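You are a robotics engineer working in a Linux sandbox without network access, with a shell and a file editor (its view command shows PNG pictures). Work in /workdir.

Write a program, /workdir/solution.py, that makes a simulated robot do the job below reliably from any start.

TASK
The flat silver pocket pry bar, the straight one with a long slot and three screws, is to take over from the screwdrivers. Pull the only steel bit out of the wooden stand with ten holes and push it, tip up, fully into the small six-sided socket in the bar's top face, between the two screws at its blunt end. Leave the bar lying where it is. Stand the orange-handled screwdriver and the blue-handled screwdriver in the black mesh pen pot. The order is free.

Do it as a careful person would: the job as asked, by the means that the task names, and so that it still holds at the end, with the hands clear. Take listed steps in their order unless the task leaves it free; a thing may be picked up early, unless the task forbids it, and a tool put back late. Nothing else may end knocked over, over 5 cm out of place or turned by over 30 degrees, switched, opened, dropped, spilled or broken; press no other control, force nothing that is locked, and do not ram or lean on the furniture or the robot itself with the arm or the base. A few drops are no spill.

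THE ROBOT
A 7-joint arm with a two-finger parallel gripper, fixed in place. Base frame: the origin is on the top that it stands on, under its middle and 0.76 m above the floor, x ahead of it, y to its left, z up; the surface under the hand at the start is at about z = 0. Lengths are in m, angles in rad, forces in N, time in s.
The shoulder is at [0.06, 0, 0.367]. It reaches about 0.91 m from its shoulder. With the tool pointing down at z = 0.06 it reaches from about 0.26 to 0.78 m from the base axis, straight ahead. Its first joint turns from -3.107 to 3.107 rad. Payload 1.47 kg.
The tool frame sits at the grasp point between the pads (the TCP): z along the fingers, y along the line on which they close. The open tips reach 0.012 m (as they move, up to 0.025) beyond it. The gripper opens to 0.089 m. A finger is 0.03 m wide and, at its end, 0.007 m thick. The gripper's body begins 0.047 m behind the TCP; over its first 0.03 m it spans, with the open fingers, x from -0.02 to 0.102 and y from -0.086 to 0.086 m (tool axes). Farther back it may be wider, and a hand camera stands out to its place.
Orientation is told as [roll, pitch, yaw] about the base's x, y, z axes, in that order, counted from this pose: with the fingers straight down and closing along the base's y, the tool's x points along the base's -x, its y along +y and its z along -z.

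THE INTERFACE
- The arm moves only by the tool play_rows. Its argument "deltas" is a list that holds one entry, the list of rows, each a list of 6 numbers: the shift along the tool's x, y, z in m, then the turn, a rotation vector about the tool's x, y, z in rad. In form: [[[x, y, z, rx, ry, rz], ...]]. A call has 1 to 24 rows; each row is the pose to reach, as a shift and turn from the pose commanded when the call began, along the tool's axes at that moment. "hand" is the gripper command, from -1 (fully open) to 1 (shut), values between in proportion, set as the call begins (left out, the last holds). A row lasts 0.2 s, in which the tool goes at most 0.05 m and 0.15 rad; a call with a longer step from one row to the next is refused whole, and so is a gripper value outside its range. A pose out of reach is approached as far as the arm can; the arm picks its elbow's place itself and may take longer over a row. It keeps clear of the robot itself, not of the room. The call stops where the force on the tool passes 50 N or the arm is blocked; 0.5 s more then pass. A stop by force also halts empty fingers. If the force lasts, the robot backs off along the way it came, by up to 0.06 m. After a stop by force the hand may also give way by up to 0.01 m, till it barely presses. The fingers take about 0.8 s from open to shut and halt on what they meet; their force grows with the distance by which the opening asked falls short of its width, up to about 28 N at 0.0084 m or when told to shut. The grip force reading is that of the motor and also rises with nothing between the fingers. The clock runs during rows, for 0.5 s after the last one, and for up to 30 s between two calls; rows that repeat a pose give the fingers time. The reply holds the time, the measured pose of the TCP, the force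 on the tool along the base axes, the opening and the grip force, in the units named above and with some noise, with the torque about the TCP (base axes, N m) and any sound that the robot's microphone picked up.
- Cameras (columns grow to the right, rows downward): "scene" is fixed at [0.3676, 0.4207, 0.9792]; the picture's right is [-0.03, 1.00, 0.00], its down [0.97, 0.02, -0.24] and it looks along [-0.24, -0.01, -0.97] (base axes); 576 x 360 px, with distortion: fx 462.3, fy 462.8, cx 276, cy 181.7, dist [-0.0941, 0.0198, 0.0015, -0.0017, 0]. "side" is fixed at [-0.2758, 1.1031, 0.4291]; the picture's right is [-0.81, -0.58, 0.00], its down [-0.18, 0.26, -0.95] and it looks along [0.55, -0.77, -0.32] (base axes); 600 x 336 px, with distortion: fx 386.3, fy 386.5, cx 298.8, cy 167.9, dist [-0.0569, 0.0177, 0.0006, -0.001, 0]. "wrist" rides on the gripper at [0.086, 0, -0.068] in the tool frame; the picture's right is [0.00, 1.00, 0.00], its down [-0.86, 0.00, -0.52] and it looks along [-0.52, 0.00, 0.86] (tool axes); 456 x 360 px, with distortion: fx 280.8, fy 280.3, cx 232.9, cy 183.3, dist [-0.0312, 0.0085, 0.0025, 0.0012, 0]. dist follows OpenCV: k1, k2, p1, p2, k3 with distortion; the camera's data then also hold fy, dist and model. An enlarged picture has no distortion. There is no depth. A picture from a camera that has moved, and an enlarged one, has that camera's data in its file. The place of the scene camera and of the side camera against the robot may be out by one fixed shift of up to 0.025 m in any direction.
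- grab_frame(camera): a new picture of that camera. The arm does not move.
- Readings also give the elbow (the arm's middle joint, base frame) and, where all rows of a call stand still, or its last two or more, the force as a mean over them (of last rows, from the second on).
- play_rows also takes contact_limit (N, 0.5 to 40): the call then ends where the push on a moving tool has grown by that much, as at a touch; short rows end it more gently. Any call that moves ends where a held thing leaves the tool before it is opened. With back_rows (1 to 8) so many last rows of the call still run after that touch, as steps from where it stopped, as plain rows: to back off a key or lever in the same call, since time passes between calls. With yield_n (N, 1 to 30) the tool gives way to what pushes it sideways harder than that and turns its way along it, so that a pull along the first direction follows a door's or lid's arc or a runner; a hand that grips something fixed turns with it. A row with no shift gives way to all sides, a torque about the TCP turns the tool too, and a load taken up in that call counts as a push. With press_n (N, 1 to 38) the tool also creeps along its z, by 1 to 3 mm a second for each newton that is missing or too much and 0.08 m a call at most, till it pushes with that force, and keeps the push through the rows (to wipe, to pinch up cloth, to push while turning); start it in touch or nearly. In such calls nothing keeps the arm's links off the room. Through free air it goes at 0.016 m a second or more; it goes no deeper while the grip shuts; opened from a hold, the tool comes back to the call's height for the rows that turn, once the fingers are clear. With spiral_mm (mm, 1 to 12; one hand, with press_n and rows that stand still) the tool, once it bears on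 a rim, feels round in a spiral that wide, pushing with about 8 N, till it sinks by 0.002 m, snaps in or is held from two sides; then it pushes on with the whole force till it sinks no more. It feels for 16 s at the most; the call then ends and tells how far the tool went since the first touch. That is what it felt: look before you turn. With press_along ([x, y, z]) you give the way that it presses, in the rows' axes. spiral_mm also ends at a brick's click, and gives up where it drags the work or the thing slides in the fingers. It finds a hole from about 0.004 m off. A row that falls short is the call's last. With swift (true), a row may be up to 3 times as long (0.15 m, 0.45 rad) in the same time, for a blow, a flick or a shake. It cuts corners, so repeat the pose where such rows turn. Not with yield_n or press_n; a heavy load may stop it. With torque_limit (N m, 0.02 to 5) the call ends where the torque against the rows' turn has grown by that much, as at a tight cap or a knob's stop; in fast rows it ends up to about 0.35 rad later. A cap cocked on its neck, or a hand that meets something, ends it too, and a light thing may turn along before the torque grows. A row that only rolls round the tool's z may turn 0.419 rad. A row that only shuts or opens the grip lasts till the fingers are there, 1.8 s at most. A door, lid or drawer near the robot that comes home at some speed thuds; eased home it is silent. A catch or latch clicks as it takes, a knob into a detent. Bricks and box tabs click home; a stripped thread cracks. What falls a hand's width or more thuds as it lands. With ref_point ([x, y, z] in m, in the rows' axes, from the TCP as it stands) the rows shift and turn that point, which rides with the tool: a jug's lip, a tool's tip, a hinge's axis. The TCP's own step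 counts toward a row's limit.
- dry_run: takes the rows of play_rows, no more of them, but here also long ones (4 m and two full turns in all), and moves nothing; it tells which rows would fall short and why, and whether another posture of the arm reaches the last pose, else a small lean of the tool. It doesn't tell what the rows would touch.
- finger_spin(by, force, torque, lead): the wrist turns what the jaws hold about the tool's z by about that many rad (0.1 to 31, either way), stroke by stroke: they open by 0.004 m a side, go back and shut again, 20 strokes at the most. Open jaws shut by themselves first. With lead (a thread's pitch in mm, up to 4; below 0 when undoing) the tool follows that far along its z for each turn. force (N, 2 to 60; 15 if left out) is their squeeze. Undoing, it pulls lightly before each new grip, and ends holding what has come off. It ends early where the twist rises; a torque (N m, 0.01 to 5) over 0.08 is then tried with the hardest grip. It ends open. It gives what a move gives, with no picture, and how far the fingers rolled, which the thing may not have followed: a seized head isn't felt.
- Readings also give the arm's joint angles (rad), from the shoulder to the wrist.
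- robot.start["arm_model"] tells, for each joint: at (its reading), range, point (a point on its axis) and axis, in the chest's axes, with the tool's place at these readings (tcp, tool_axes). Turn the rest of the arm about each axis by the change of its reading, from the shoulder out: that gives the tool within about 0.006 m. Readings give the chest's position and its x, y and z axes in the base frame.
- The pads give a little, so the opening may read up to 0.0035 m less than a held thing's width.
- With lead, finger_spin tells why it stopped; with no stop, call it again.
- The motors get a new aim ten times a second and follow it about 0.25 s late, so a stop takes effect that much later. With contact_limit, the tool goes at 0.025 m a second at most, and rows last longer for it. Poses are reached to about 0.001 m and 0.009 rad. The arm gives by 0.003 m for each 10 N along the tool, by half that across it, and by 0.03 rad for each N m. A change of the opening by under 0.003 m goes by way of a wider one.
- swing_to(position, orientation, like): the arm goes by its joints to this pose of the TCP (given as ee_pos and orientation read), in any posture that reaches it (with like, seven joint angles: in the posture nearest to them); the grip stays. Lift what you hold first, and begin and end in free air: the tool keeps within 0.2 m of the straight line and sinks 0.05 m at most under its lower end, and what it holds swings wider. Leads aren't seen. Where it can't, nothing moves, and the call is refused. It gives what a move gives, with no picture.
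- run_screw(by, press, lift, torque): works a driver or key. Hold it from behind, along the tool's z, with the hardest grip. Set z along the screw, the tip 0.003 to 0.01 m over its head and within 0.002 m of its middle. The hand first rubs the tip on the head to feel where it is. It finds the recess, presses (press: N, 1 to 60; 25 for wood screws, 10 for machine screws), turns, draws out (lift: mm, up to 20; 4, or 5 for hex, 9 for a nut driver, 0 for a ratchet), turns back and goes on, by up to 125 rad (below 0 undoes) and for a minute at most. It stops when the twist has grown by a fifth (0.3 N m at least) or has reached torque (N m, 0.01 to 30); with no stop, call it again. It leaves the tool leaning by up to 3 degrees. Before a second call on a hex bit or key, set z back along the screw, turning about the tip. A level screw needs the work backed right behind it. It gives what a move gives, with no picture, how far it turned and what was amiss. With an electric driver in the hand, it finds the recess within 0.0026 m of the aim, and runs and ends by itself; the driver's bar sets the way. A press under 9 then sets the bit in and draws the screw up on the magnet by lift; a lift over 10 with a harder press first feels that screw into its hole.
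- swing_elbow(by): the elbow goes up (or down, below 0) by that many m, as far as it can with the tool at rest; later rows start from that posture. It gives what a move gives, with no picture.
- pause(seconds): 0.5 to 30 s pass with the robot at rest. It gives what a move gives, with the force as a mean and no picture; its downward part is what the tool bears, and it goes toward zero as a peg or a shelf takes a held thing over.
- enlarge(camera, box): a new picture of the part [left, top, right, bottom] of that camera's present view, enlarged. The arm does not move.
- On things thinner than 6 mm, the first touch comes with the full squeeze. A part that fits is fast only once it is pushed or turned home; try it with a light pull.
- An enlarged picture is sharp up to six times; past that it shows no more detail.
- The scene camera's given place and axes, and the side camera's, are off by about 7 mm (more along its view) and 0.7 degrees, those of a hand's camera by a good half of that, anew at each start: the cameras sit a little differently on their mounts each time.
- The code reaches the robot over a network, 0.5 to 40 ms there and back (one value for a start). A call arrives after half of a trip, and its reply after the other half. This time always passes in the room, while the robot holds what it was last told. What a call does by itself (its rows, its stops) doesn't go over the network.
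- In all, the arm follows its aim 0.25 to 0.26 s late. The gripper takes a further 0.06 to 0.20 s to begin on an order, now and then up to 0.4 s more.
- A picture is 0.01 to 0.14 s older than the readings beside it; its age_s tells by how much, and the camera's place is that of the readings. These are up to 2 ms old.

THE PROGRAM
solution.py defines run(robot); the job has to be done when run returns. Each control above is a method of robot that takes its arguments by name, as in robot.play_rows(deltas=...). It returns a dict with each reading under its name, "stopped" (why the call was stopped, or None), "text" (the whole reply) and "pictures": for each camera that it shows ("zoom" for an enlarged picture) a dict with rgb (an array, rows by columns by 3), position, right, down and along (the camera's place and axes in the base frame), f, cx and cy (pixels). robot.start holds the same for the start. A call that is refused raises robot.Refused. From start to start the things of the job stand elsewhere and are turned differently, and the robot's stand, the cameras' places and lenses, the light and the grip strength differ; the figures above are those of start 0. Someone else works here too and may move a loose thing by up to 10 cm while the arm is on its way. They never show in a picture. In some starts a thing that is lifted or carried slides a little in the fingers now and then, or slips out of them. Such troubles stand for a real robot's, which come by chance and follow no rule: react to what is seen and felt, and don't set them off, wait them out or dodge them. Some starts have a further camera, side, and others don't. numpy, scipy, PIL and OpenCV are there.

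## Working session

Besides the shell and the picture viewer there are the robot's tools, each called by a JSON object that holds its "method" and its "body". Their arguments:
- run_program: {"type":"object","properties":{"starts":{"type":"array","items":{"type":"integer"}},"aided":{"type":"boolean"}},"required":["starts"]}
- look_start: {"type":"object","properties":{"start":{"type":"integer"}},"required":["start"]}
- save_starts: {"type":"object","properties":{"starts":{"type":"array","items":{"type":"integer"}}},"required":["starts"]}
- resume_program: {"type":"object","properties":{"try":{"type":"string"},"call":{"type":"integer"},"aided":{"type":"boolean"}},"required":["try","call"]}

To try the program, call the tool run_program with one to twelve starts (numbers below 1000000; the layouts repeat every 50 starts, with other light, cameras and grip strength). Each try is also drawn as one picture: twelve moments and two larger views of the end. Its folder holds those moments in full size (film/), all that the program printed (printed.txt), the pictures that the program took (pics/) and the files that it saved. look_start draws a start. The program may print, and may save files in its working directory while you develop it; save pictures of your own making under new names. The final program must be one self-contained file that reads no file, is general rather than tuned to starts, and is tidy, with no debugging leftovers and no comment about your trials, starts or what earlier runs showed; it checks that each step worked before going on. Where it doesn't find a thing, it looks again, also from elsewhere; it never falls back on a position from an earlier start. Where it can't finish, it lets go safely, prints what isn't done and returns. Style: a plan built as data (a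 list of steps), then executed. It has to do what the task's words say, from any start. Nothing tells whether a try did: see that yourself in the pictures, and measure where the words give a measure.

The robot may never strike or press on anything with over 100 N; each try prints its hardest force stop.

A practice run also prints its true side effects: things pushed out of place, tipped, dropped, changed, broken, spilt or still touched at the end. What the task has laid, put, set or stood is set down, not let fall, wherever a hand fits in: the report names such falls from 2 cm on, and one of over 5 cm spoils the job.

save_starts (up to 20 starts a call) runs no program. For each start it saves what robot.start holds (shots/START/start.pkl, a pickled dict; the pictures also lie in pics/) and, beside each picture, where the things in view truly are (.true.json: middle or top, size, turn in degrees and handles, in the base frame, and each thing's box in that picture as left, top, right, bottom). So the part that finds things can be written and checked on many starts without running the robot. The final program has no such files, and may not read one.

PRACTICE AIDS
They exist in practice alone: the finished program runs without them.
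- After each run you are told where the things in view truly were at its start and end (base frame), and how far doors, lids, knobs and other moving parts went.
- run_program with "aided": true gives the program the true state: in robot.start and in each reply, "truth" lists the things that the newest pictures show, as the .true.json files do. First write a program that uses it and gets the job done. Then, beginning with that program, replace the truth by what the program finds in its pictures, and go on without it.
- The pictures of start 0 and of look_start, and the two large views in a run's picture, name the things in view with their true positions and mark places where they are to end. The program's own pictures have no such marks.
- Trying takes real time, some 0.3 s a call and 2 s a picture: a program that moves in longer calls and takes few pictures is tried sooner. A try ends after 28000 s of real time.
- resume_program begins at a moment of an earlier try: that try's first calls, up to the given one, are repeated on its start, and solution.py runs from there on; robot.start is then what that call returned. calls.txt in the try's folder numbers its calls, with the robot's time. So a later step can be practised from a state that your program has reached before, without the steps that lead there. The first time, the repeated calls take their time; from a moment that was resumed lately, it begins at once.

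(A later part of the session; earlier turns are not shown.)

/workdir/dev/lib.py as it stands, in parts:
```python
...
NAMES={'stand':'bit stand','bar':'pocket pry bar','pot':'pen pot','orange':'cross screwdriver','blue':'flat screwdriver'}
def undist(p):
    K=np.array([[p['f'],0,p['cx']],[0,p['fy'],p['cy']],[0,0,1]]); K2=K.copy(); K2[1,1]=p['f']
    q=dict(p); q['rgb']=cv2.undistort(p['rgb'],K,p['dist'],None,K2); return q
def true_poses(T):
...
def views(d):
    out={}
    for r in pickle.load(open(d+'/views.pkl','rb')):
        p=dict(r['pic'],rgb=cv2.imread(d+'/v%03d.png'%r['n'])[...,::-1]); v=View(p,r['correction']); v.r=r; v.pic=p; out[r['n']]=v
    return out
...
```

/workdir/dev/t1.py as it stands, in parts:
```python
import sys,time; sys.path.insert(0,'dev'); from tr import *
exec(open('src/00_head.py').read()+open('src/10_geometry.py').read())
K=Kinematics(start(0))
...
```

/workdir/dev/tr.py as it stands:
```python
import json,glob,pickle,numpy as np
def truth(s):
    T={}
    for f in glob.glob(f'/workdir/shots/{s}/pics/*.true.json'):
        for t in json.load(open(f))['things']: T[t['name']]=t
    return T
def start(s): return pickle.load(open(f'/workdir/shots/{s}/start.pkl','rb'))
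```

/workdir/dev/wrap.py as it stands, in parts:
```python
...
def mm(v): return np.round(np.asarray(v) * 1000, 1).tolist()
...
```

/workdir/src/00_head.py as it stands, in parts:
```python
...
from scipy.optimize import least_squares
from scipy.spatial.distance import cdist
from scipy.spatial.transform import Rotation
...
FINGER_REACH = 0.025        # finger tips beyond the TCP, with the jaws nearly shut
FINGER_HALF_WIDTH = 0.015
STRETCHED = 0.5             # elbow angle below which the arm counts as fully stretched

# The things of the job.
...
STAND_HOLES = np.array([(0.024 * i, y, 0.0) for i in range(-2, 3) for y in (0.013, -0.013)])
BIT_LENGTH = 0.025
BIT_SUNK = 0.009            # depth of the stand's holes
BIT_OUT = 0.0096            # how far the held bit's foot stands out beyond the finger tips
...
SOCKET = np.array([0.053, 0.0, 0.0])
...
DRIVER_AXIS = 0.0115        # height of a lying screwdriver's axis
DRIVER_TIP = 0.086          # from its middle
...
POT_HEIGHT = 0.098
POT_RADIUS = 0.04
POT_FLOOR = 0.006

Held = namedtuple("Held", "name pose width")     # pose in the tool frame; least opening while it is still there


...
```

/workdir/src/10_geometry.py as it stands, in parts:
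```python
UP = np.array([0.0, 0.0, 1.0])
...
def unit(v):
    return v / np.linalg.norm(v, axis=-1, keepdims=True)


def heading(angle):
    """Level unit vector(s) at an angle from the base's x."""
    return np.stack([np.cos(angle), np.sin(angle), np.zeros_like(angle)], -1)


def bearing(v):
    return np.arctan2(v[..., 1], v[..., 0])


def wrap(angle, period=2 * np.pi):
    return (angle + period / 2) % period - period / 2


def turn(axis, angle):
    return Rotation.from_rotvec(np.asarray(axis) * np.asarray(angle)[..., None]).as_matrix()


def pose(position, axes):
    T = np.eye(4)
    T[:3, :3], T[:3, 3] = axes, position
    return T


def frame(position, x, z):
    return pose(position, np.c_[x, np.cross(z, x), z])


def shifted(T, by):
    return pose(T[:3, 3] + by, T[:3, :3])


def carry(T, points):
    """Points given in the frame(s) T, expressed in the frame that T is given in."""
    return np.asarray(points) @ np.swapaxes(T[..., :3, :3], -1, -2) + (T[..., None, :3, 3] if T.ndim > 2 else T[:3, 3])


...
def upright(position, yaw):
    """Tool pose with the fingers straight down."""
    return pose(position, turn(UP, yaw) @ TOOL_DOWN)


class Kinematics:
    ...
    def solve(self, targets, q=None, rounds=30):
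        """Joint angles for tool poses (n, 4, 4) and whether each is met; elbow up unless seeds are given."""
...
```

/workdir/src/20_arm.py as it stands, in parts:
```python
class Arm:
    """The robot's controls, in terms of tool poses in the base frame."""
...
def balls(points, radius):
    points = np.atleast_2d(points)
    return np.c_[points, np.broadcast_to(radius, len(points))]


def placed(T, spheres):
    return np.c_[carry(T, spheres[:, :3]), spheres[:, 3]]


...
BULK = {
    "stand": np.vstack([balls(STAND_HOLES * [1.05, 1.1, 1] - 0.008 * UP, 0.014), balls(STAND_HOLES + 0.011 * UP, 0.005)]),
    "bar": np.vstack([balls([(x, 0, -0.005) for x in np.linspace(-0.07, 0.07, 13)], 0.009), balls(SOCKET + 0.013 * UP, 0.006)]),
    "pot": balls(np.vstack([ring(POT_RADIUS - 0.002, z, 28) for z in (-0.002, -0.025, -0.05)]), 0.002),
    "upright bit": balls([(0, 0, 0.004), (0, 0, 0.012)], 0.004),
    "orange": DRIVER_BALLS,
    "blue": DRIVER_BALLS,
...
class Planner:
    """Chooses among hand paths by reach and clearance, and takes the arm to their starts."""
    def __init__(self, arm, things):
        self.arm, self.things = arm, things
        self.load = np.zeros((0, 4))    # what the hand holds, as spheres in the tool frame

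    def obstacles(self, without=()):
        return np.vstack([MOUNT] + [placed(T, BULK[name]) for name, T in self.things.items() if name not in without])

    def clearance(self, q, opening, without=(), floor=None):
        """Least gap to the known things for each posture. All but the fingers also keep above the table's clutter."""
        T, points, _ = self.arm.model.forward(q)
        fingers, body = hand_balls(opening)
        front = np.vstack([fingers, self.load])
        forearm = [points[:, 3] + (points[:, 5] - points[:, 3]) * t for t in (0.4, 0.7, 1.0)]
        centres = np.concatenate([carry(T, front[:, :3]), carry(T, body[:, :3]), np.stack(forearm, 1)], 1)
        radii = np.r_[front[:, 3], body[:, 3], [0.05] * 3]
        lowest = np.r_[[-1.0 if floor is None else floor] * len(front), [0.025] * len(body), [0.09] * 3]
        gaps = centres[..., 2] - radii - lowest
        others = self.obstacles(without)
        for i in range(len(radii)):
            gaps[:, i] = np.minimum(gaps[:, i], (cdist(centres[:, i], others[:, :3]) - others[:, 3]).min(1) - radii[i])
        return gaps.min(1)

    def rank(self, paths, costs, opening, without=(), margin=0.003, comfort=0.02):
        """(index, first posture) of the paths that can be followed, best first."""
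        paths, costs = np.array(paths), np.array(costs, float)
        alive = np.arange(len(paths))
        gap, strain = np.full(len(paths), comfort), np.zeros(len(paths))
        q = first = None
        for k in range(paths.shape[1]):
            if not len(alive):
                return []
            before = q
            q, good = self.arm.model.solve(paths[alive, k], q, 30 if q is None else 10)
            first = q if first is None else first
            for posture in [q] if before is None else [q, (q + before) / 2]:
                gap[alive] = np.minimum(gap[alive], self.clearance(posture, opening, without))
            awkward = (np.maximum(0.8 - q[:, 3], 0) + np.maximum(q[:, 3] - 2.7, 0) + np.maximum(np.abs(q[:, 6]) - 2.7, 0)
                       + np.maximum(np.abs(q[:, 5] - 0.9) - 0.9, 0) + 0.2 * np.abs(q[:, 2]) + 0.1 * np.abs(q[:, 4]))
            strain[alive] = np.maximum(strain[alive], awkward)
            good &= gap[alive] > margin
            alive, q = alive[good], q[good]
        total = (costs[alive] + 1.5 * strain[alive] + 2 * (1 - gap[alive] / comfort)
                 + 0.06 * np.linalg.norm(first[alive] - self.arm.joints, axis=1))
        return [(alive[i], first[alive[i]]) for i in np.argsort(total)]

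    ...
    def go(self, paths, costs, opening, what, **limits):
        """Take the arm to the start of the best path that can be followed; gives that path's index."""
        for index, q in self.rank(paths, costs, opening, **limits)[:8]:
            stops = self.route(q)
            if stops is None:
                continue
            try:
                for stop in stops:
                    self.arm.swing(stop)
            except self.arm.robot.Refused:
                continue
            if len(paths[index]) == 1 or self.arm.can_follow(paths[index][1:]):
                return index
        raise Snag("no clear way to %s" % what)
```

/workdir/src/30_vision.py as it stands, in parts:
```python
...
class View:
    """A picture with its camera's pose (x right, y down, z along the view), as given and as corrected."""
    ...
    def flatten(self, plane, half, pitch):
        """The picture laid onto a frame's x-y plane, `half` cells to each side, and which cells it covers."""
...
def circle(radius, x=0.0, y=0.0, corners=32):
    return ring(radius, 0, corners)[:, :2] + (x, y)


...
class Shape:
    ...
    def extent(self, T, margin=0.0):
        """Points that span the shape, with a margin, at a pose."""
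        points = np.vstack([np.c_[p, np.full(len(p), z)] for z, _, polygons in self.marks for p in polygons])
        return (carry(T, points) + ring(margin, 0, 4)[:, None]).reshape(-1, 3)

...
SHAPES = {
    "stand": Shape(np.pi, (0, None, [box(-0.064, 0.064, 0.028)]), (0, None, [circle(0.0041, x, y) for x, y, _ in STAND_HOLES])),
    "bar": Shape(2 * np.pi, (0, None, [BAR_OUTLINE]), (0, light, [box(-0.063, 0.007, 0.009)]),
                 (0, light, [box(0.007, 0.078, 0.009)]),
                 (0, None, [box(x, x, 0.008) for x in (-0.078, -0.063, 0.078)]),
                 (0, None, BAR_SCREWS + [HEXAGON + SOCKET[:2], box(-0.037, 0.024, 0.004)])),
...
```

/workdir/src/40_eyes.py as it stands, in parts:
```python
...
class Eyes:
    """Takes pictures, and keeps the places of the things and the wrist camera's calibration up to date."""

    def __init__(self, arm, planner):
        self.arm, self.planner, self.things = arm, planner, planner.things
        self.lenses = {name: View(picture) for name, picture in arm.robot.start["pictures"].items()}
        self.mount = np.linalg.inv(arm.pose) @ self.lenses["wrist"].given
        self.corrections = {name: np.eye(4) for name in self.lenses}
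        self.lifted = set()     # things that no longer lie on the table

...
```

View /workdir/dev/v.png

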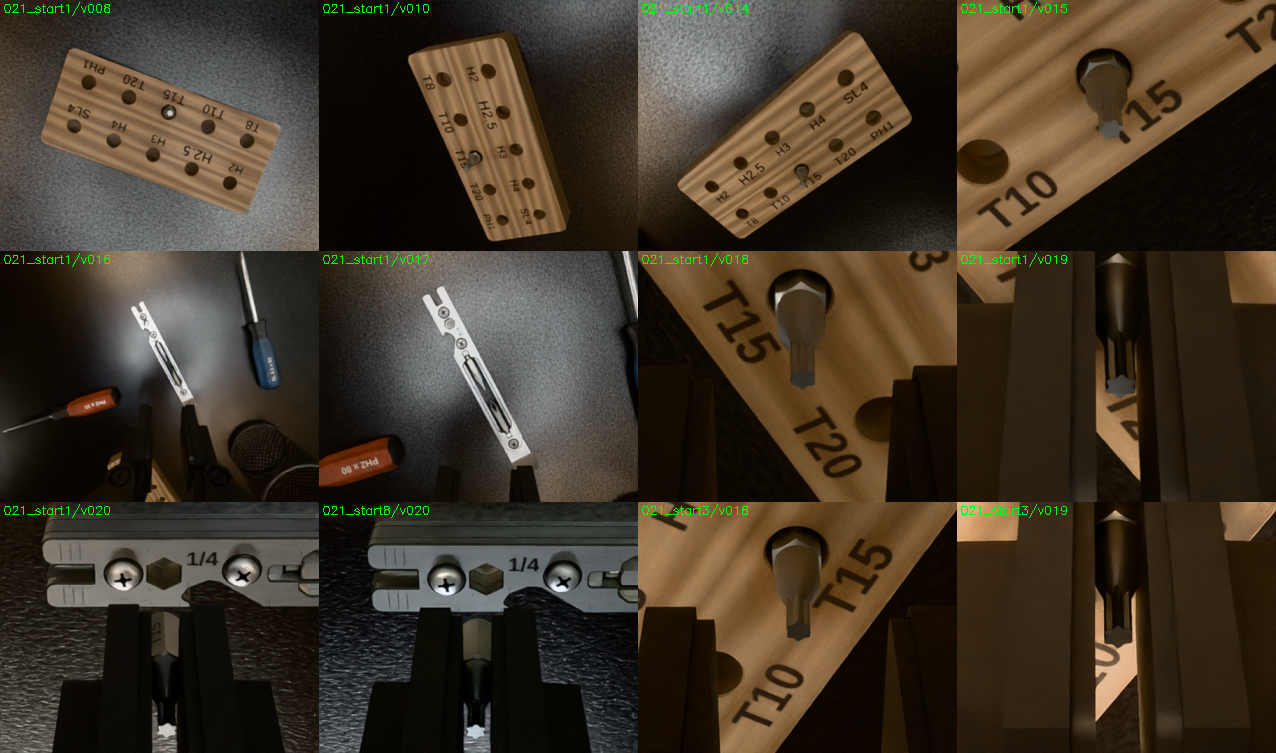

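```bash
cd /workdir/dev; cat > t8.py <<'E'
from lib import *
rows=[]
for s in range(35):
    T=truth(s); P=true_poses(T)
    ends=np.vstack([SHAPES[n].extent(P[n],0.015) for n in P]); hull=cv2.convexHull(ends[:,:2].astype(np.float32))
    for n,t in T.items():
        if n in NAMES.values() or 'bit' in n or 'socket' in n or 'centre' not in t: continue
        c=np.array(t['centre']); sz=np.array(t['size']); R=turn(UP,np.radians(t.get('yaw',0)))
        pts=c+np.array([(a*sz[0]/2,b*sz[1]/2,0) for a in(-1,0,1) for b in(-1,0,1)])@R.T
        d=min(-cv2.pointPolygonTest(hull,(float(p[0]),float(p[1])),True) for p in pts)
        rows.append((d,c[2]+sz[2]/2,n,s,len(P)))
rows.sort()
print(len(rows)); top=0
for r in rows:
    if r[1]>top or r[0]<0.08: print('%.3f h=%.3f %s %d %d'%r); top=max(top,r[1])
print(sorted({r[2] for r in rows}))
print(truth(0)['cross screwdriver'])
E
python t8.py
```

```text
92
-0.176 h=0.009 pry bar cover plate 15 5
-0.171 h=0.011 tip-end screw 7 5
-0.170 h=0.009 pry bar cover plate 7 5
-0.162 h=0.009 pry bar cover plate 13 5
-0.161 h=0.009 pry bar cover plate 24 5
-0.159 h=0.009 pry bar cover plate 17 5
-0.155 h=0.011 notch screw 7 5
-0.149 h=0.009 pry bar cover plate 11 5
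-0.148 h=0.009 pry bar cover plate 5 5
-0.147 h=0.009 pry bar cover plate 8 5
-0.144 h=0.011 tip-end screw 33 5
-0.143 h=0.009 pry bar cover plate 18 5
-0.142 h=0.009 pry bar cover plate 0 5
-0.138 h=0.009 pry bar cover plate 12 5
-0.133 h=0.009 pry bar cover plate 9 5
-0.133 h=0.009 pry bar cover plate 32 5
-0.126 h=0.011 tip-end screw 32 5
-0.122 h=0.009 pry bar cover plate 14 5
-0.121 h=0.009 pry bar cover plate 28 5
-0.118 h=0.009 pry bar cover plate 26 5
-0.116 h=0.009 pry bar cover plate 21 5
-0.108 h=0.009 pry bar cover plate 4 5
-0.103 h=0.011 tip-end screw 29 5
0.007 h=0.010 wristwatch 20 5
0.009 h=0.010 wristwatch 29 5
0.026 h=0.010 wristwatch 31 5
0.027 h=0.010 wristwatch 34 5
0.028 h=0.010 wristwatch 24 5
0.029 h=0.010 wristwatch 3 5
0.032 h=0.010 wristwatch 16 5
0.044 h=0.010 wristwatch 33 5
0.061 h=0.010 wristwatch 30 5
0.068 h=0.007 bunch of keys 34 5
0.070 h=0.007 bunch of keys 7 5
0.071 h=0.010 wristwatch 10 5
0.072 h=0.007 bunch of keys 25 5
0.073 h=0.079 threadlocker cap 27 5
0.074 h=0.068 threadlocker stick 27 5
0.074 h=0.010 wristwatch 5 5
0.258 h=0.092 tumbler 27 5
0.390 h=0.168 crown cap 27 5
['bunch of keys', 'coin', 'crown cap', 'left cross screw', 'lever-lid tin', 'notch screw', 'pry bar cover plate', 'right cross screw', 'threadlocker cap', 'threadlocker stick', 'tin lid', 'tip-end screw', 'torch', 'tumbler', 'wallet', 'wristwatch']
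{'name': 'cross screwdriver', 'centre': [0.149, 0.638, 0.011], 'size': [0.172, 0.026, 0.023], 'yaw': 81.0, 'tilt': 0, 'foot_top_z': [0.0, 0.023], 'box': [339, 189, 418, 208]}
```

```bash
cd /workdir/dev; cat > t9.py <<'E'
from lib import *
ims=[]
for s in range(int(sys.argv[1]),int(sys.argv[2])):
    T=truth(s); P=true_poses(T); v=View(undist(start(s)['pictures']['scene']))
    ends=np.vstack([SHAPES[n].extent(P[n],0.015) for n in P]); hull=cv2.convexHull(ends[:,:2].astype(np.float32))[:,0]
    c=np.r_[hull.mean(0),0]; pitch=0.003; half=150
    im=np.clip(v.flatten(pose(c,np.diag([1,-1,-1.])),half,pitch)[0][...,::-1]/255,0,1)**0.6*255*v.flatten(pose(c,np.diag([1,-1,-1.])),half,pitch)[1][...,None]
    im=im.astype(np.uint8).copy()
    f=lambda p: np.rint((p-c[:2])*[1,-1]/pitch+half).astype(np.int32)
    cv2.polylines(im,[f(hull)],True,(0,255,0),1); cv2.circle(im,tuple(map(int,f(np.zeros(2)))),5,(0,0,255),-1)
    cv2.putText(im,str(s),(3,14),0,0.5,(0,255,255),1); ims.append(im)
while len(ims)%6: ims.append(ims[0]*0)
cv2.imwrite('v.png',np.vstack([np.hstack(ims[i:i+6]) for i in range(0,len(ims),6)]))
E
python t9.py 0 24
```

```text
(no output)
```

View /workdir/dev/v.png

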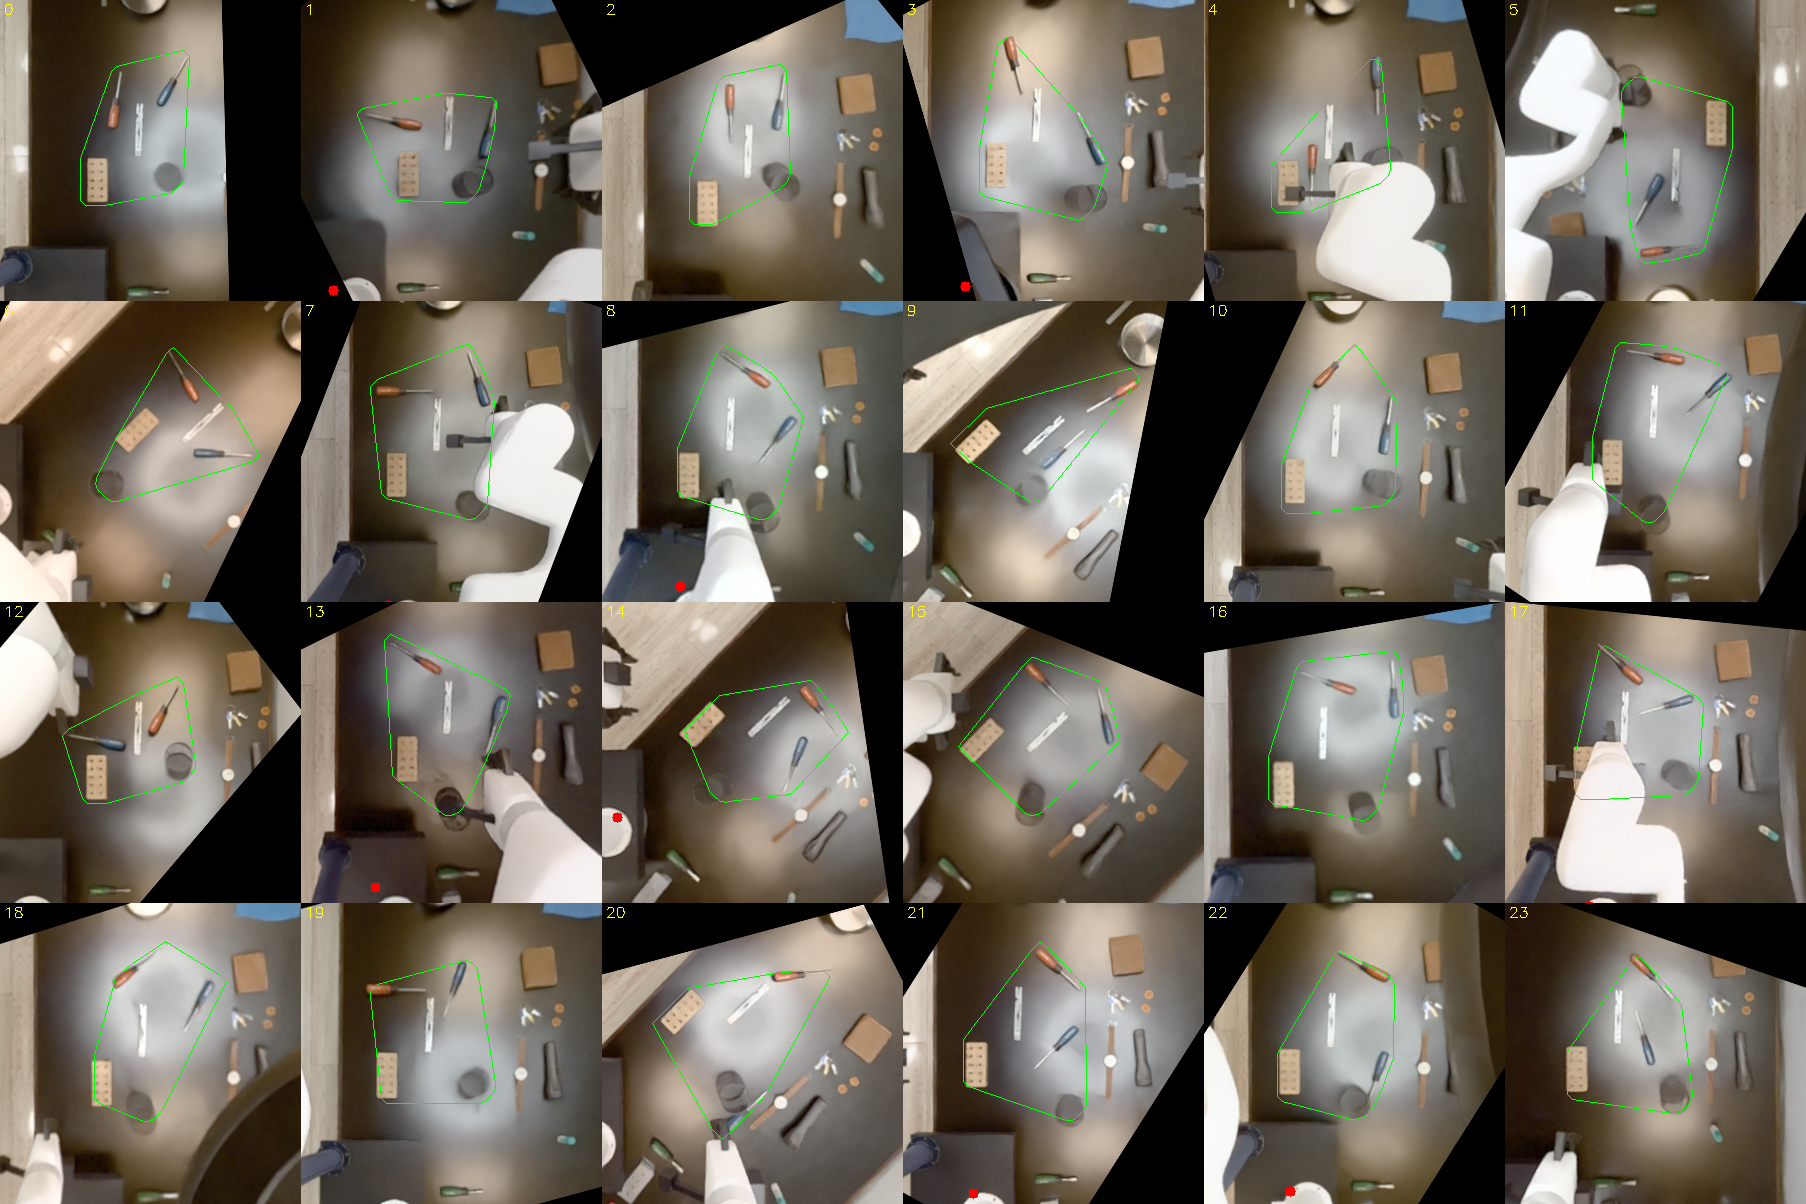

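```bash
cd /workdir; cp -r src dev/src_021; python - <<'E'
import re
def sub(f,a,b,n=1):
    s=open(f).read(); assert s.count(a)>=1,(f,a); open(f,'w').write(s.replace(a,b) if n==0 else s.replace(a,b,n))
sub('src/00_head.py','from scipy.spatial.distance','from scipy.spatial import ConvexHull\nfrom scipy.spatial.distance')
sub('src/00_head.py','FINGER_HALF_WIDTH = 0.015\n','FINGER_HALF_WIDTH = 0.015\nFINGER_THICKNESS = 0.007\n')
sub('src/00_head.py','''Held = namedtuple("Held", "name pose width")     # pose in the tool frame; least opening while it is still there
''','''Grip = namedtuple("Grip", "pose opening widths")    # the tool in the thing's frame, the opening before and its range after
Held = namedtuple("Held", "name pose grip")         # the thing in the tool frame
Step = namedtuple("Step", "title action arguments tries")
''')
sub('src/20_arm.py','''        self.load = np.zeros((0, 4))    # what the hand holds, as spheres in the tool frame
''','''        self.load = np.zeros((0, 4))                # what the hand holds, as spheres in the tool frame
        self.area = np.array([[0.0, 0.0, 1.0]])     # half-planes round the part of the table that is free of clutter

    def outside(self, points):
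        """How far points lie outside the work area."""
        return (points[..., :2] @ self.area[:, :2].T + self.area[:, 2]).max(-1)
''')
sub('src/20_arm.py','''        lowest = np.r_[[-1.0 if floor is None else floor] * len(front), [0.025] * len(body), [0.09] * 3]
        gaps = centres[..., 2] - radii - lowest
''','''        lowest = np.clip(0.008 + 0.6 * self.outside(centres), 0.008, 0.09)
        lowest[:, :len(front)] = floor
        gaps = centres[..., 2] - radii - lowest
''')
sub('src/20_arm.py','def clearance(self, q, opening, without=(), floor=None):','def clearance(self, q, opening, without=(), floor=-1.0):')
sub('src/20_arm.py','"""Least gap to the known things for each posture. All but the fingers also keep above the table\'s clutter."""','"""Least gap for each posture: to the known things and, for all but the fingers, to any clutter round the work area."""')
sub('src/20_arm.py','"""(index, first posture) of the paths','"""(total cost, index, first posture) of the paths')
sub('src/20_arm.py','return [(alive[i], first[alive[i]]) for i in np.argsort(total)]','return [(total[i], alive[i], first[alive[i]]) for i in np.argsort(total)]')
sub('src/20_arm.py','for index, q in self.rank','for _, index, q in self.rank')
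sub('src/20_arm.py','''    "upright bit": balls([(0, 0, 0.004), (0, 0, 0.012)], 0.004),
''','''    "upright bit": balls([(0, 0, z) for z in (0.004, 0.012, 0.021)], 0.004),
    "lying bit": balls([(x, 0, 0) for x in (0.004, 0.012, 0.021)], 0.004),
''')
E
cat > src/45_grips.py <<'E'


def side_grip(x, height, opening, widths, slant=0.0, flip=1, roll=0.0):
    """A grip across a lying rod whose axis is `height` over the lowest place that the fingers may go.

    The fingers point down and by `slant` toward the rod's tip; with flip 1 the camera is on the tip's side.
    """
    R = turn([1, 0, 0], roll) @ turn([0, 1, 0], -slant) @ np.diag([flip, -flip, -1.0])
    corner = FINGER_HALF_WIDTH * abs(R[2, 0]) + (opening / 2 + FINGER_THICKNESS) * abs(R[2, 1])
    beyond = (corner - height) / R[2, 2]
    return Grip(pose([x, 0, 0] + (beyond - FINGER_REACH) * R[:, 2], R), opening, widths)


def handle_grip(x=-0.05, **angles):
    return side_grip(x, DRIVER_AXIS - 0.0015, 0.042, (0.017, 0.03), **angles)


def shaft_grip(x, **angles):
    return side_grip(x, DRIVER_AXIS - 0.0025, 0.018, (0.002, 0.009), **angles)


UPRIGHT_BIT_GRIP = Grip(upright((BIT_OUT + FINGER_REACH) * UP, 0.0), 0.018, (0.004, 0.009))
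LYING_BIT_GRIP = side_grip(0.007 + FINGER_HALF_WIDTH, BIT_RADIUS, 0.018, (0.004, 0.009))
POT_GRIPS = [handle_grip(slant=slant) for slant in (0.55, 0.45, 0.65, 0.35, 0.75)]
DRIVER_GRIPS = (
    [handle_grip(slant=slant, flip=flip) for slant in (0, -0.25, 0.25, -0.5, 0.5, -0.7) for flip in (1, -1)]
    + [shaft_grip(x, slant=slant, flip=flip, roll=roll)
       for x, roll, slant, flip in product((0.028, 0.05), (0, -0.3, 0.3), (0, -0.35, 0.35), (1, -1))])
BEST_GRIP = {"upright bit": UPRIGHT_BIT_GRIP, "lying bit": LYING_BIT_GRIP, "orange": POT_GRIPS[0], "blue": POT_GRIPS[0]}


def from_above(T):
    """The path down to a tool pose."""
    return [shifted(T, height * UP) for height in (0.06, 0.03, 0.0)]


def leaning_driver(pot, side, lean, skew=0.0, spin=0.0):
    """The pose of a screwdriver that stands tip down in the pot, its neck near the rim on one side."""
    axis = np.cos(lean) * UP + np.sin(lean) * heading(side + skew)
    neck = pot[:3, 3] + (POT_RADIUS - 0.016) * heading(side)
    tip = neck - axis * (POT_HEIGHT - POT_FLOOR) / axis[2]
    back = -heading(side + skew + spin)
    return frame(tip + DRIVER_TIP * axis, -axis, unit(back - (back @ axis) * axis))


def pot_paths(pot, inside):
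    """Ways to stand a held screwdriver in the pot, as tool paths (look, over the rim, half way, floor) and their costs."""
    paths, costs = [], []
    for side, lean, skew, spin in product(np.arange(12) * np.pi / 6, (0.4, 0.3, 0.2), (0, -0.5, 0.5), (0, -0.6, 0.6)):
        driver = leaning_driver(pot, side, lean, skew, spin)
        end = driver @ np.linalg.inv(inside)
        if -end[2, 2] < 0.64:       # the camera has to look down on the rim
            continue
        entry = shifted(end, (POT_HEIGHT + 0.02) * UP - 0.03 * driver[:3, 0] * [1, 1, 0])
        look = shifted(entry, -0.09 * unit(end[:3, 2] * [1, 1, 0]))
        paths.append([look, entry, shifted(end, (entry - end)[:3, 3] / 2), end])
        costs.append(1.5 * (0.4 - lean) + 0.8 * abs(skew) + 0.5 * abs(spin))
    return paths, costs
E
sed -i 's/^BIT_LENGTH = 0.025/BIT_LENGTH = 0.025\nBIT_RADIUS = 0.0032         # to its flats/' src/00_head.py
cat > dev/t10.py <<'E'
from lib import *
class Fake: pass
def setup(s):
    r=Fake(); r.start=start(s); arm=Arm(r); things=true_poses(truth(s)); P=Planner(arm,things)
    ends=np.vstack([SHAPES[n].extent(things[n],0.015) for n in things]); P.area=ConvexHull(ends[:,:2]).equations
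    return arm,things,P
if __name__=='__main__':
  for s in map(int,sys.argv[1:]):
    arm,things,P=setup(s); out='%2d'%s; t0=time.time()
    for name in ('orange','blue'):
        D=things[name]; P.load=np.zeros((0,4))
        good=P.rank([from_above(D@g.pose) for g in POT_GRIPS],0.15*np.arange(5),0.042,without=(name,))
        anyg=[]
        for op in (0.042,0.018):
            gs=[g for g in DRIVER_GRIPS if g.opening==op]
            anyg.append(len(P.rank([from_above(D@g.pose) for g in gs],np.zeros(len(gs)),op,without=(name,))))
        g=POT_GRIPS[good[0][1]] if good else POT_GRIPS[0]; inside=np.linalg.inv(g.pose)
        things.pop(name); P.load=placed(inside,BULK[name])
        paths,costs=pot_paths(things['pot'],inside); R=P.rank(paths,costs,0.04,margin=0.001,comfort=0.006)
        out+=' | %s grip %s any %s place %d/%d'%(name[:2],[(int(i),round(float(c),1)) for c,i,_ in good[:1]],anyg,len(R),len(paths))
        if R: things[name]=paths[R[0][1]][-1]@inside; out+=' c=%.2f/%.2f'%(R[0][0],costs[R[0][1]])
    print(out,'%.0fs'%(time.time()-t0),flush=True)
E
cd dev; export OMP_NUM_THREADS=1; python t10.py $(seq 0 17) > o1.txt & python t10.py $(seq 18 34) > o2.txt; wait; cat o1.txt o2.txt
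```

```text
 0 | or grip [(1, 0.6)] any [4, 20] place 104/144 c=1.19/0.15 | bl grip [(1, 0.3)] any [5, 8] place 11/144 c=1.81/0.40 2s
 1 | or grip [(0, 0.2)] any [11, 33] place 265/324 c=1.23/0.15 | bl grip [(3, 0.8)] any [6, 23] place 0/36 2s
 2 | or grip [] any [3, 18] place 202/324 c=1.15/0.15 | bl grip [(0, 0.2)] any [2, 0] place 30/324 c=1.62/0.55 2s
 3 | or grip [] any [7, 28] place 271/324 c=1.15/0.15 | bl grip [(0, 0.3)] any [10, 36] place 41/324 c=1.92/0.55 2s
 4 | or grip [] any [9, 31] place 209/324 c=1.26/0.15 | bl grip [] any [3, 15] place 31/324 c=1.70/0.55 2s
 5 | or grip [] any [5, 34] place 152/324 c=1.26/0.15 | bl grip [] any [6, 28] place 24/324 c=1.80/0.55 2s
 6 | or grip [(0, 0.4)] any [11, 26] place 259/324 c=1.11/0.15 | bl grip [(1, 0.6)] any [8, 18] place 13/144 c=2.12/0.70 2s
 7 | or grip [(0, 0.4)] any [10, 24] place 274/324 c=1.09/0.15 | bl grip [(0, 0.3)] any [6, 10] place 44/324 c=1.89/0.85 2s
 8 | or grip [(0, 0.3)] any [10, 19] place 258/324 c=1.14/0.15 | bl grip [] any [7, 32] place 37/324 c=1.87/0.85 2s
 9 | or grip [] any [3, 20] place 270/324 c=1.13/0.15 | bl grip [] any [4, 29] place 41/324 c=1.92/0.85 2s
10 | or grip [(0, 0.4)] any [4, 0] place 227/324 c=1.23/0.15 | bl grip [(3, 1.1)] any [4, 17] place 0/36 2s
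11 | or grip [] any [0, 8] place 219/324 c=1.06/0.15 | bl grip [] any [5, 23] place 33/324 c=1.70/0.55 2s
12 | or grip [(1, 1.1)] any [4, 10] place 92/144 c=1.29/0.15 | bl grip [(0, 0.3)] any [11, 33] place 26/324 c=1.82/0.55 2s
13 | or grip [(0, 0.2)] any [8, 17] place 253/324 c=1.07/0.15 | bl grip [] any [8, 29] place 38/324 c=1.84/0.85 2s
14 | or grip [(0, 0.4)] any [10, 22] place 246/324 c=1.13/0.15 | bl grip [(0, 0.4)] any [11, 33] place 37/324 c=1.82/0.85 1s
15 | or grip [(0, 0.4)] any [10, 36] place 285/324 c=1.18/0.15 | bl grip [(0, 0.2)] any [7, 20] place 41/324 c=1.81/0.55 2s
16 | or grip [(0, 0.3)] any [8, 15] place 288/324 c=1.21/0.15 | bl grip [(0, 0.3)] any [6, 6] place 43/324 c=1.73/0.55 2s
17 | or grip [(0, 0.5)] any [6, 12] place 279/324 c=1.19/0.15 | bl grip [(3, 0.6)] any [9, 36] place 0/36 1s
18 | or grip [(0, 0.3)] any [1, 2] place 284/324 c=1.11/0.15 | bl grip [] any [2, 16] place 40/324 c=1.60/0.55 2s
19 | or grip [(0, 0.3)] any [10, 24] place 290/324 c=1.16/0.15 | bl grip [] any [3, 22] place 41/324 c=1.73/0.55 2s
20 | or grip [(0, 0.4)] any [6, 8] place 285/324 c=1.17/0.15 | bl grip [(0, 1.4)] any [3, 15] place 40/324 c=1.70/0.55 2s
21 | or grip [] any [5, 20] place 267/324 c=1.10/0.15 | bl grip [(0, 0.5)] any [10, 34] place 41/324 c=1.89/0.85 2s
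22 | or grip [(0, 0.2)] any [9, 19] place 229/324 c=1.07/0.15 | bl grip [] any [5, 4] place 33/324 c=1.80/0.85 2s
23 | or grip [] any [0, 8] place 223/324 c=1.25/0.15 | bl grip [(3, 0.7)] any [7, 30] place 0/36 1s
24 | or grip [(3, 1.4)] any [6, 28] place 15/36 c=1.56/0.00 | bl grip [(1, 0.6)] any [9, 20] place 10/144 c=2.13/0.70 1s
25 | or grip [] any [3, 18] place 276/324 c=1.11/0.15 | bl grip [(3, 2.2)] any [6, 30] place 0/36 1s
26 | or grip [] any [0, 11] place 253/324 c=1.09/0.15 | bl grip [(1, 0.4)] any [8, 18] place 14/144 c=1.97/0.70 1s
27 | or grip [(1, 0.5)] any [11, 29] place 132/144 c=1.24/0.15 | bl grip [] any [0, 6] place 41/324 c=1.71/0.55 2s
28 | or grip [] any [5, 22] place 243/324 c=1.07/0.15 | bl grip [(0, 0.2)] any [6, 6] place 37/324 c=1.69/0.55 2s
29 | or grip [(0, 0.4)] any [4, 2] place 260/324 c=1.19/0.15 | bl grip [(0, 0.2)] any [10, 36] place 35/324 c=1.63/0.55 2s
30 | or grip [] any [1, 10] place 287/324 c=1.14/0.15 | bl grip [(0, 0.2)] any [4, 0] place 42/324 c=1.84/0.55 2s
31 | or grip [(0, 0.4)] any [6, 10] place 289/324 c=1.19/0.15 | bl grip [(0, 0.7)] any [10, 32] place 39/324 c=1.77/0.55 2s
32 | or grip [(1, 0.4)] any [10, 34] place 112/144 c=1.12/0.15 | bl grip [(1, 1.0)] any [11, 32] place 11/144 c=2.07/0.70 1s
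33 | or grip [] any [0, 0] place 244/324 c=1.26/0.15 | bl grip [(0, 0.5)] any [11, 30] place 36/324 c=1.68/0.55 2s
34 | or grip [(0, 0.4)] any [9, 32] place 158/324 c=1.32/0.15 | bl grip [(1, 1.2)] any [6, 26] place 8/144 c=2.19/0.70 1s
```

```bash
cd /workdir/dev; cat > t11.py <<'E'
from t10 import *
for s,name in ((33,'orange'),(11,'orange'),(23,'orange'),(26,'orange'),(27,'blue'),(18,'orange'),(30,'orange'),(25,'blue')):
    arm,things,P=setup(s); D=things[name]; h=carry(D,[-0.05,0,0])-arm.model.shoulder; t=carry(D,[0.086,0,0])-arm.model.shoulder
    Ts=np.array([D@g.pose for g in DRIVER_GRIPS]); q,ok=arm.model.solve(Ts)
    gap=np.array([P.clearance(q[i:i+1],g.opening,(name,))[0] for i,g in enumerate(DRIVER_GRIPS)])
    print(s,'handle r %.3f tip r %.3f rel %.0f'%(np.linalg.norm(h[:2]),np.linalg.norm(t[:2]),np.degrees(wrap(bearing(D[:3,0])-bearing(h)))),'ik',np.nonzero(ok)[0].tolist(),'gaps',mm(gap[ok],0))
r=[]
for s in range(35):
    arm,things,P=setup(s)
    r.append([np.linalg.norm((carry(things[n],p)-arm.model.shoulder)[:2]) for n,p in (('orange',[-0.05,0,0]),('blue',[-0.05,0,0]),('bar',SOCKET),('stand',[0,0,0]),('pot',[0,0,0]))])
r=np.array(r); print(np.round(np.sort(r,0)[[0,1,2,17,-5,-4,-3,-2,-1]],3))
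E
python t11.py; python t9.py 24 35
```

```text
33 handle r 0.845 tip r 0.806 rel 111 ik [] gaps []
11 handle r 0.767 tip r 0.779 rel 90 ik [18, 19, 22, 23, 36, 37, 40, 41] gaps [27.0, 27.0, 29.0, 29.0, 27.0, 27.0, 29.0, 29.0]
23 handle r 0.796 tip r 0.745 rel -117 ik [24, 25, 26, 27, 42, 43, 44, 45] gaps [27.0, 27.0, 29.0, 29.0, 27.0, 27.0, 28.0, 29.0]
26 handle r 0.744 tip r 0.756 rel 90 ik [18, 19, 20, 21, 22, 23, 36, 37, 38, 39, 40, 41] gaps [27.0, 27.0, 11.0, 29.0, 29.0, 29.0, 27.0, 27.0, -2.0, 29.0, 29.0, 29.0]
27 handle r 0.750 tip r 0.800 rel -73 ik [24, 25, 28, 29, 46, 47] gaps [27.0, 27.0, 29.0, 29.0, 29.0, 29.0]
18 handle r 0.759 tip r 0.860 rel -46 ik [8, 9, 28, 29] gaps [24.0, 1.0, 29.0, 29.0]
30 handle r 0.835 tip r 0.699 rel 177 ik [11, 15, 20, 21, 26, 27, 33, 38, 39, 44, 45] gaps [28.0, 34.0, 22.0, 29.0, 29.0, 29.0, 34.0, 29.0, 29.0, 29.0, 29.0]
25 handle r 0.467 tip r 0.597 rel 19 ik [0, 1, 2, 3, 4, 5, 6, 7, 8, 9, 10, 11, 12, 13, 14, 15, 16, 17, 18, 20, 22, 23, 24, 25, 26, 27, 28, 29, 30, 31, 32, 33, 34, 35, 36, 38, 40, 42, 43, 44, 45, 46, 47] gaps [32.0, -11.0, 34.0, -2.0, 18.0, 5.0, 19.0, 27.0, -4.0, -4.0, -4.0, 28.0, 32.0, 32.0, 34.0, 34.0, 34.0, 7.0, 27.0, 29.0, 29.0, 6.0, 27.0, 27.0, 29.0, 29.0, 29.0, 9.0, 33.0, 33.0, 34.0, 34.0, 34.0, 29.0, 27.0, 29.0, 29.0, 27.0, 27.0, 29.0, 29.0, 29.0, 29.0]
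[[0.258 0.39  0.404 0.312 0.275]
 [0.29  0.401 0.419 0.313 0.282]
 [0.319 0.42  0.433 0.351 0.298]
 [0.681 0.599 0.613 0.403 0.396]
 [0.767 0.739 0.665 0.452 0.567]
 [0.767 0.75  0.666 0.457 0.584]
 [0.796 0.772 0.669 0.639 0.644]
 [0.835 0.785 0.675 0.656 0.663]
 [0.845 0.8   0.683 0.669 0.664]]
```

View /workdir/dev/v.png

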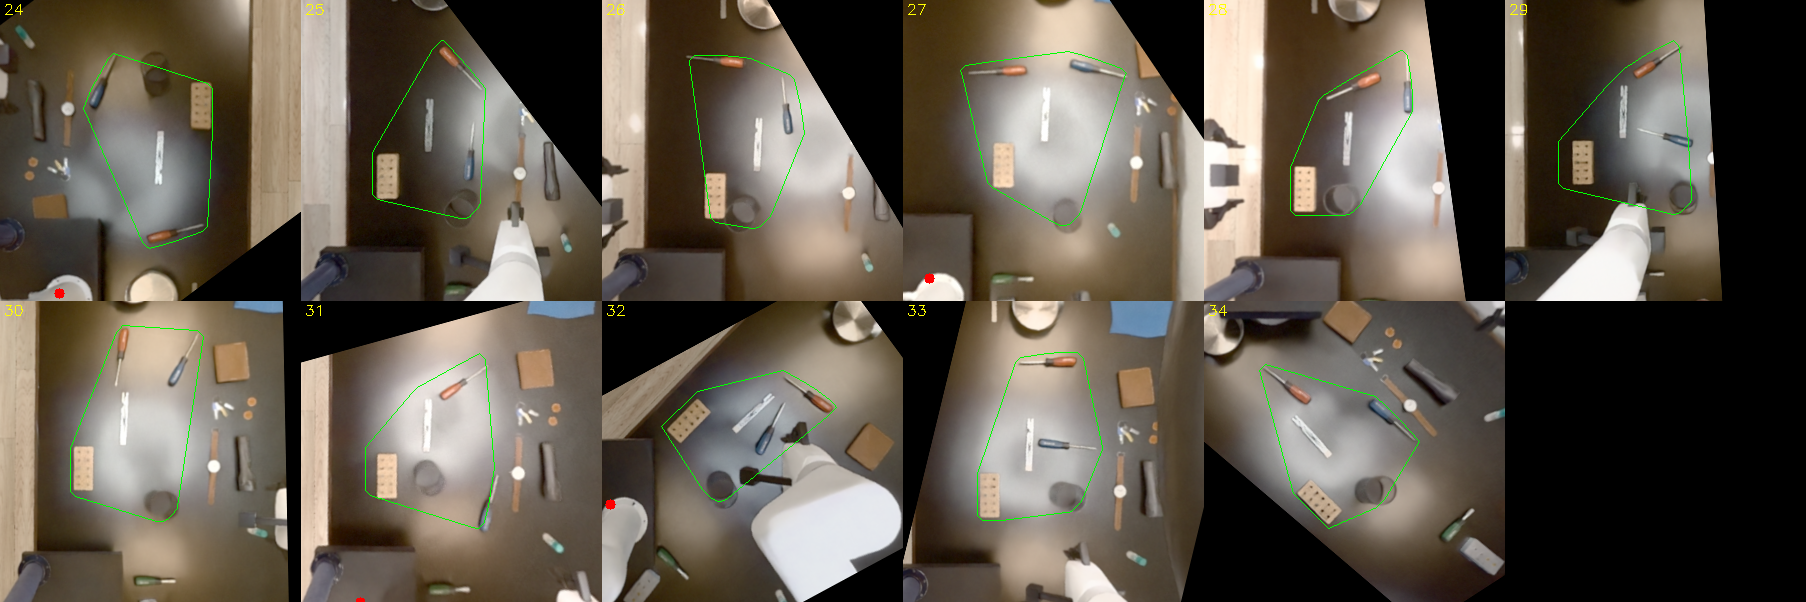

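```bash
cd /workdir; python - <<'E'
def sub(f,a,b):
    s=open(f).read(); assert s.count(a)>=1,(f,a); open(f,'w').write(s.replace(a,b,1))
f='src/45_grips.py'
sub(f,'side_grip(x, DRIVER_AXIS - 0.0025, 0.018, (0.002, 0.009), **angles)','side_grip(x, DRIVER_AXIS - 0.0015, 0.015, (0.002, 0.009), **angles)')
sub(f,'(0.55, 0.45, 0.65, 0.35, 0.75)','(0.55, 0.48, 0.65, 0.75)')
sub(f,'''DRIVER_GRIPS = (
    [handle_grip(slant=slant, flip=flip) for slant in (0, -0.25, 0.25, -0.5, 0.5, -0.7) for flip in (1, -1)]
    + [shaft_grip(x, slant=slant, flip=flip, roll=roll)
       for x, roll, slant, flip in product((0.028, 0.05), (0, -0.3, 0.3), (0, -0.35, 0.35), (1, -1))])
''','''HANDLE_GRIPS = [handle_grip(slant=slant, flip=flip) for slant in (0, -0.25, 0.25, -0.5, 0.5, -0.7) for flip in (1, -1)]
SHAFT_GRIPS = [shaft_grip(x, slant=slant, flip=flip, roll=roll) for x, roll, slant, flip
               in product((0.028, 0.05), (0, -0.3, 0.3, -0.5, 0.5, -0.62, 0.62), (0, -0.25, 0.25, -0.5, 0.5), (1, -1))
               if abs(roll) + abs(slant) < 0.8]
''')
sub(f,'''def from_above(T):
    """The path down to a tool pose."""
    return [shifted(T, height * UP) for height in (0.06, 0.03, 0.0)]
''','''def approach(T):
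    """The path to a tool pose, along the fingers."""
    return [shifted(T, -back * T[:3, 2]) for back in (0.06, 0.03, 0.0)]
''')
f='dev/t10.py'
s=open(f).read().replace('from_above','approach').replace('np.arange(5)','np.arange(4)').replace('''for op in (0.042,0.018):
            gs=[g for g in DRIVER_GRIPS if g.opening==op]
''','''for gs in (HANDLE_GRIPS,SHAFT_GRIPS):
            op=gs[0].opening
''')
open(f,'w').write(s)
E
cd dev; export OMP_NUM_THREADS=1; python t10.py 33 11 23 26 27 18 30 5 24 34 | cut -c1-170; cat > t12.py <<'E'
from lib import *
for d in ('021_start1','021_start8','020_start0','020_start2'):
    v=list(views('../runs/'+d).values())[0]
    print(d, open('../runs/'+d+'/printed.txt').read()[-300:])
E
grep -h "seated star\|touched tip\|pushed" ../runs/01[2-6]*/log.txt | cut -c1-120 | head -30
```

```text
33 | or grip [] any [0, 10] place 244/324 c=1.26/0.15 | bl grip [(0, 0.5)] any [11, 42] place 36/324 c=1.68/0.55 2s
11 | or grip [] any [0, 28] place 219/324 c=1.06/0.15 | bl grip [] any [5, 44] place 33/324 c=1.70/0.55 2s
23 | or grip [] any [0, 26] place 223/324 c=1.25/0.15 | bl grip [(1, 1.8)] any [7, 51] place 20/216 c=1.98/0.40 2s
26 | or grip [] any [0, 28] place 253/324 c=1.09/0.15 | bl grip [(1, 0.5)] any [8, 33] place 25/216 c=1.88/0.85 2s
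27 | or grip [] any [9, 50] place 287/324 c=1.22/0.15 | bl grip [] any [0, 22] place 43/324 c=1.88/0.55 2s
18 | or grip [(0, 0.3)] any [1, 2] place 284/324 c=1.11/0.15 | bl grip [] any [2, 32] place 40/324 c=1.60/0.55 2s
30 | or grip [] any [1, 20] place 287/324 c=1.14/0.15 | bl grip [(0, 0.2)] any [4, 0] place 42/324 c=1.84/0.55 2s
 5 | or grip [] any [6, 68] place 152/324 c=1.26/0.15 | bl grip [] any [6, 58] place 24/324 c=1.80/0.55 2s
24 | or grip [] any [6, 66] place 151/324 c=1.22/0.15 | bl grip [(1, 0.7)] any [7, 37] place 13/216 c=1.96/0.85 2s
34 | or grip [(0, 0.4)] any [9, 62] place 158/324 c=1.32/0.15 | bl grip [(1, 1.3)] any [6, 56] place 14/216 c=2.07/0.85 2s
 162s #20 pushed [681.1, 267.3, 2.9]
 166s #21 seated star [1.1, -0.4, -0.0]
 170s #21 touched tip [680.1, 265.1, 27.6]
 174s #22 seated star [2.9, -0.7, -0.0] {'name': 'size fifteen star bit', 'centre': [0.683, 0.267, 0.015], 'size': [0.02
 133s #20 pushed [192.8, 654.0, 6.9]
 137s #21 seated star [-0.1, -1.0, -0.0]
 140s #21 touched tip [194.3, 652.0, 24.9]
 143s #22 seated star [-2.3, -1.8, -0.0] {'name': 'size fifteen star bit', 'centre': [0.171, 0.644, 0.003], 'size': [0.0
 149s #26 pushed [245.3, 600.1, 2.8]
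 153s #27 seated star [-4.1, -0.6, 0.0]
 155s #27 touched tip [247.0, 604.1, 27.3]
 158s #28 seated star [-4.0, -0.4, 0.0] {'name': 'size fifteen star bit', 'centre': [0.245, 0.6, 0.015], 'size': [0.025,
 114s #22 pushed [147.7, 604.7, 3.1]
 118s #23 seated star [1.8, 1.4, -0.0]
 120s #23 touched tip [147.2, 602.6, 27.4]
 123s #24 seated star [2.3, 1.7, -0.0] {'name': 'size fifteen star bit', 'centre': [0.148, 0.605, 0.015], 'size': [0.025
 143s #21 pushed [473.4, 305.8, 1.3]
 148s #22 seated star [2.6, 0.7, -0.0]
 152s #22 touched tip [473.7, 307.7, 27.3]
 154s #23 seated star [2.8, 0.7, -0.0] {'name': 'size fifteen star bit', 'centre': [0.475, 0.305, 0.015], 'size': [0.025
```

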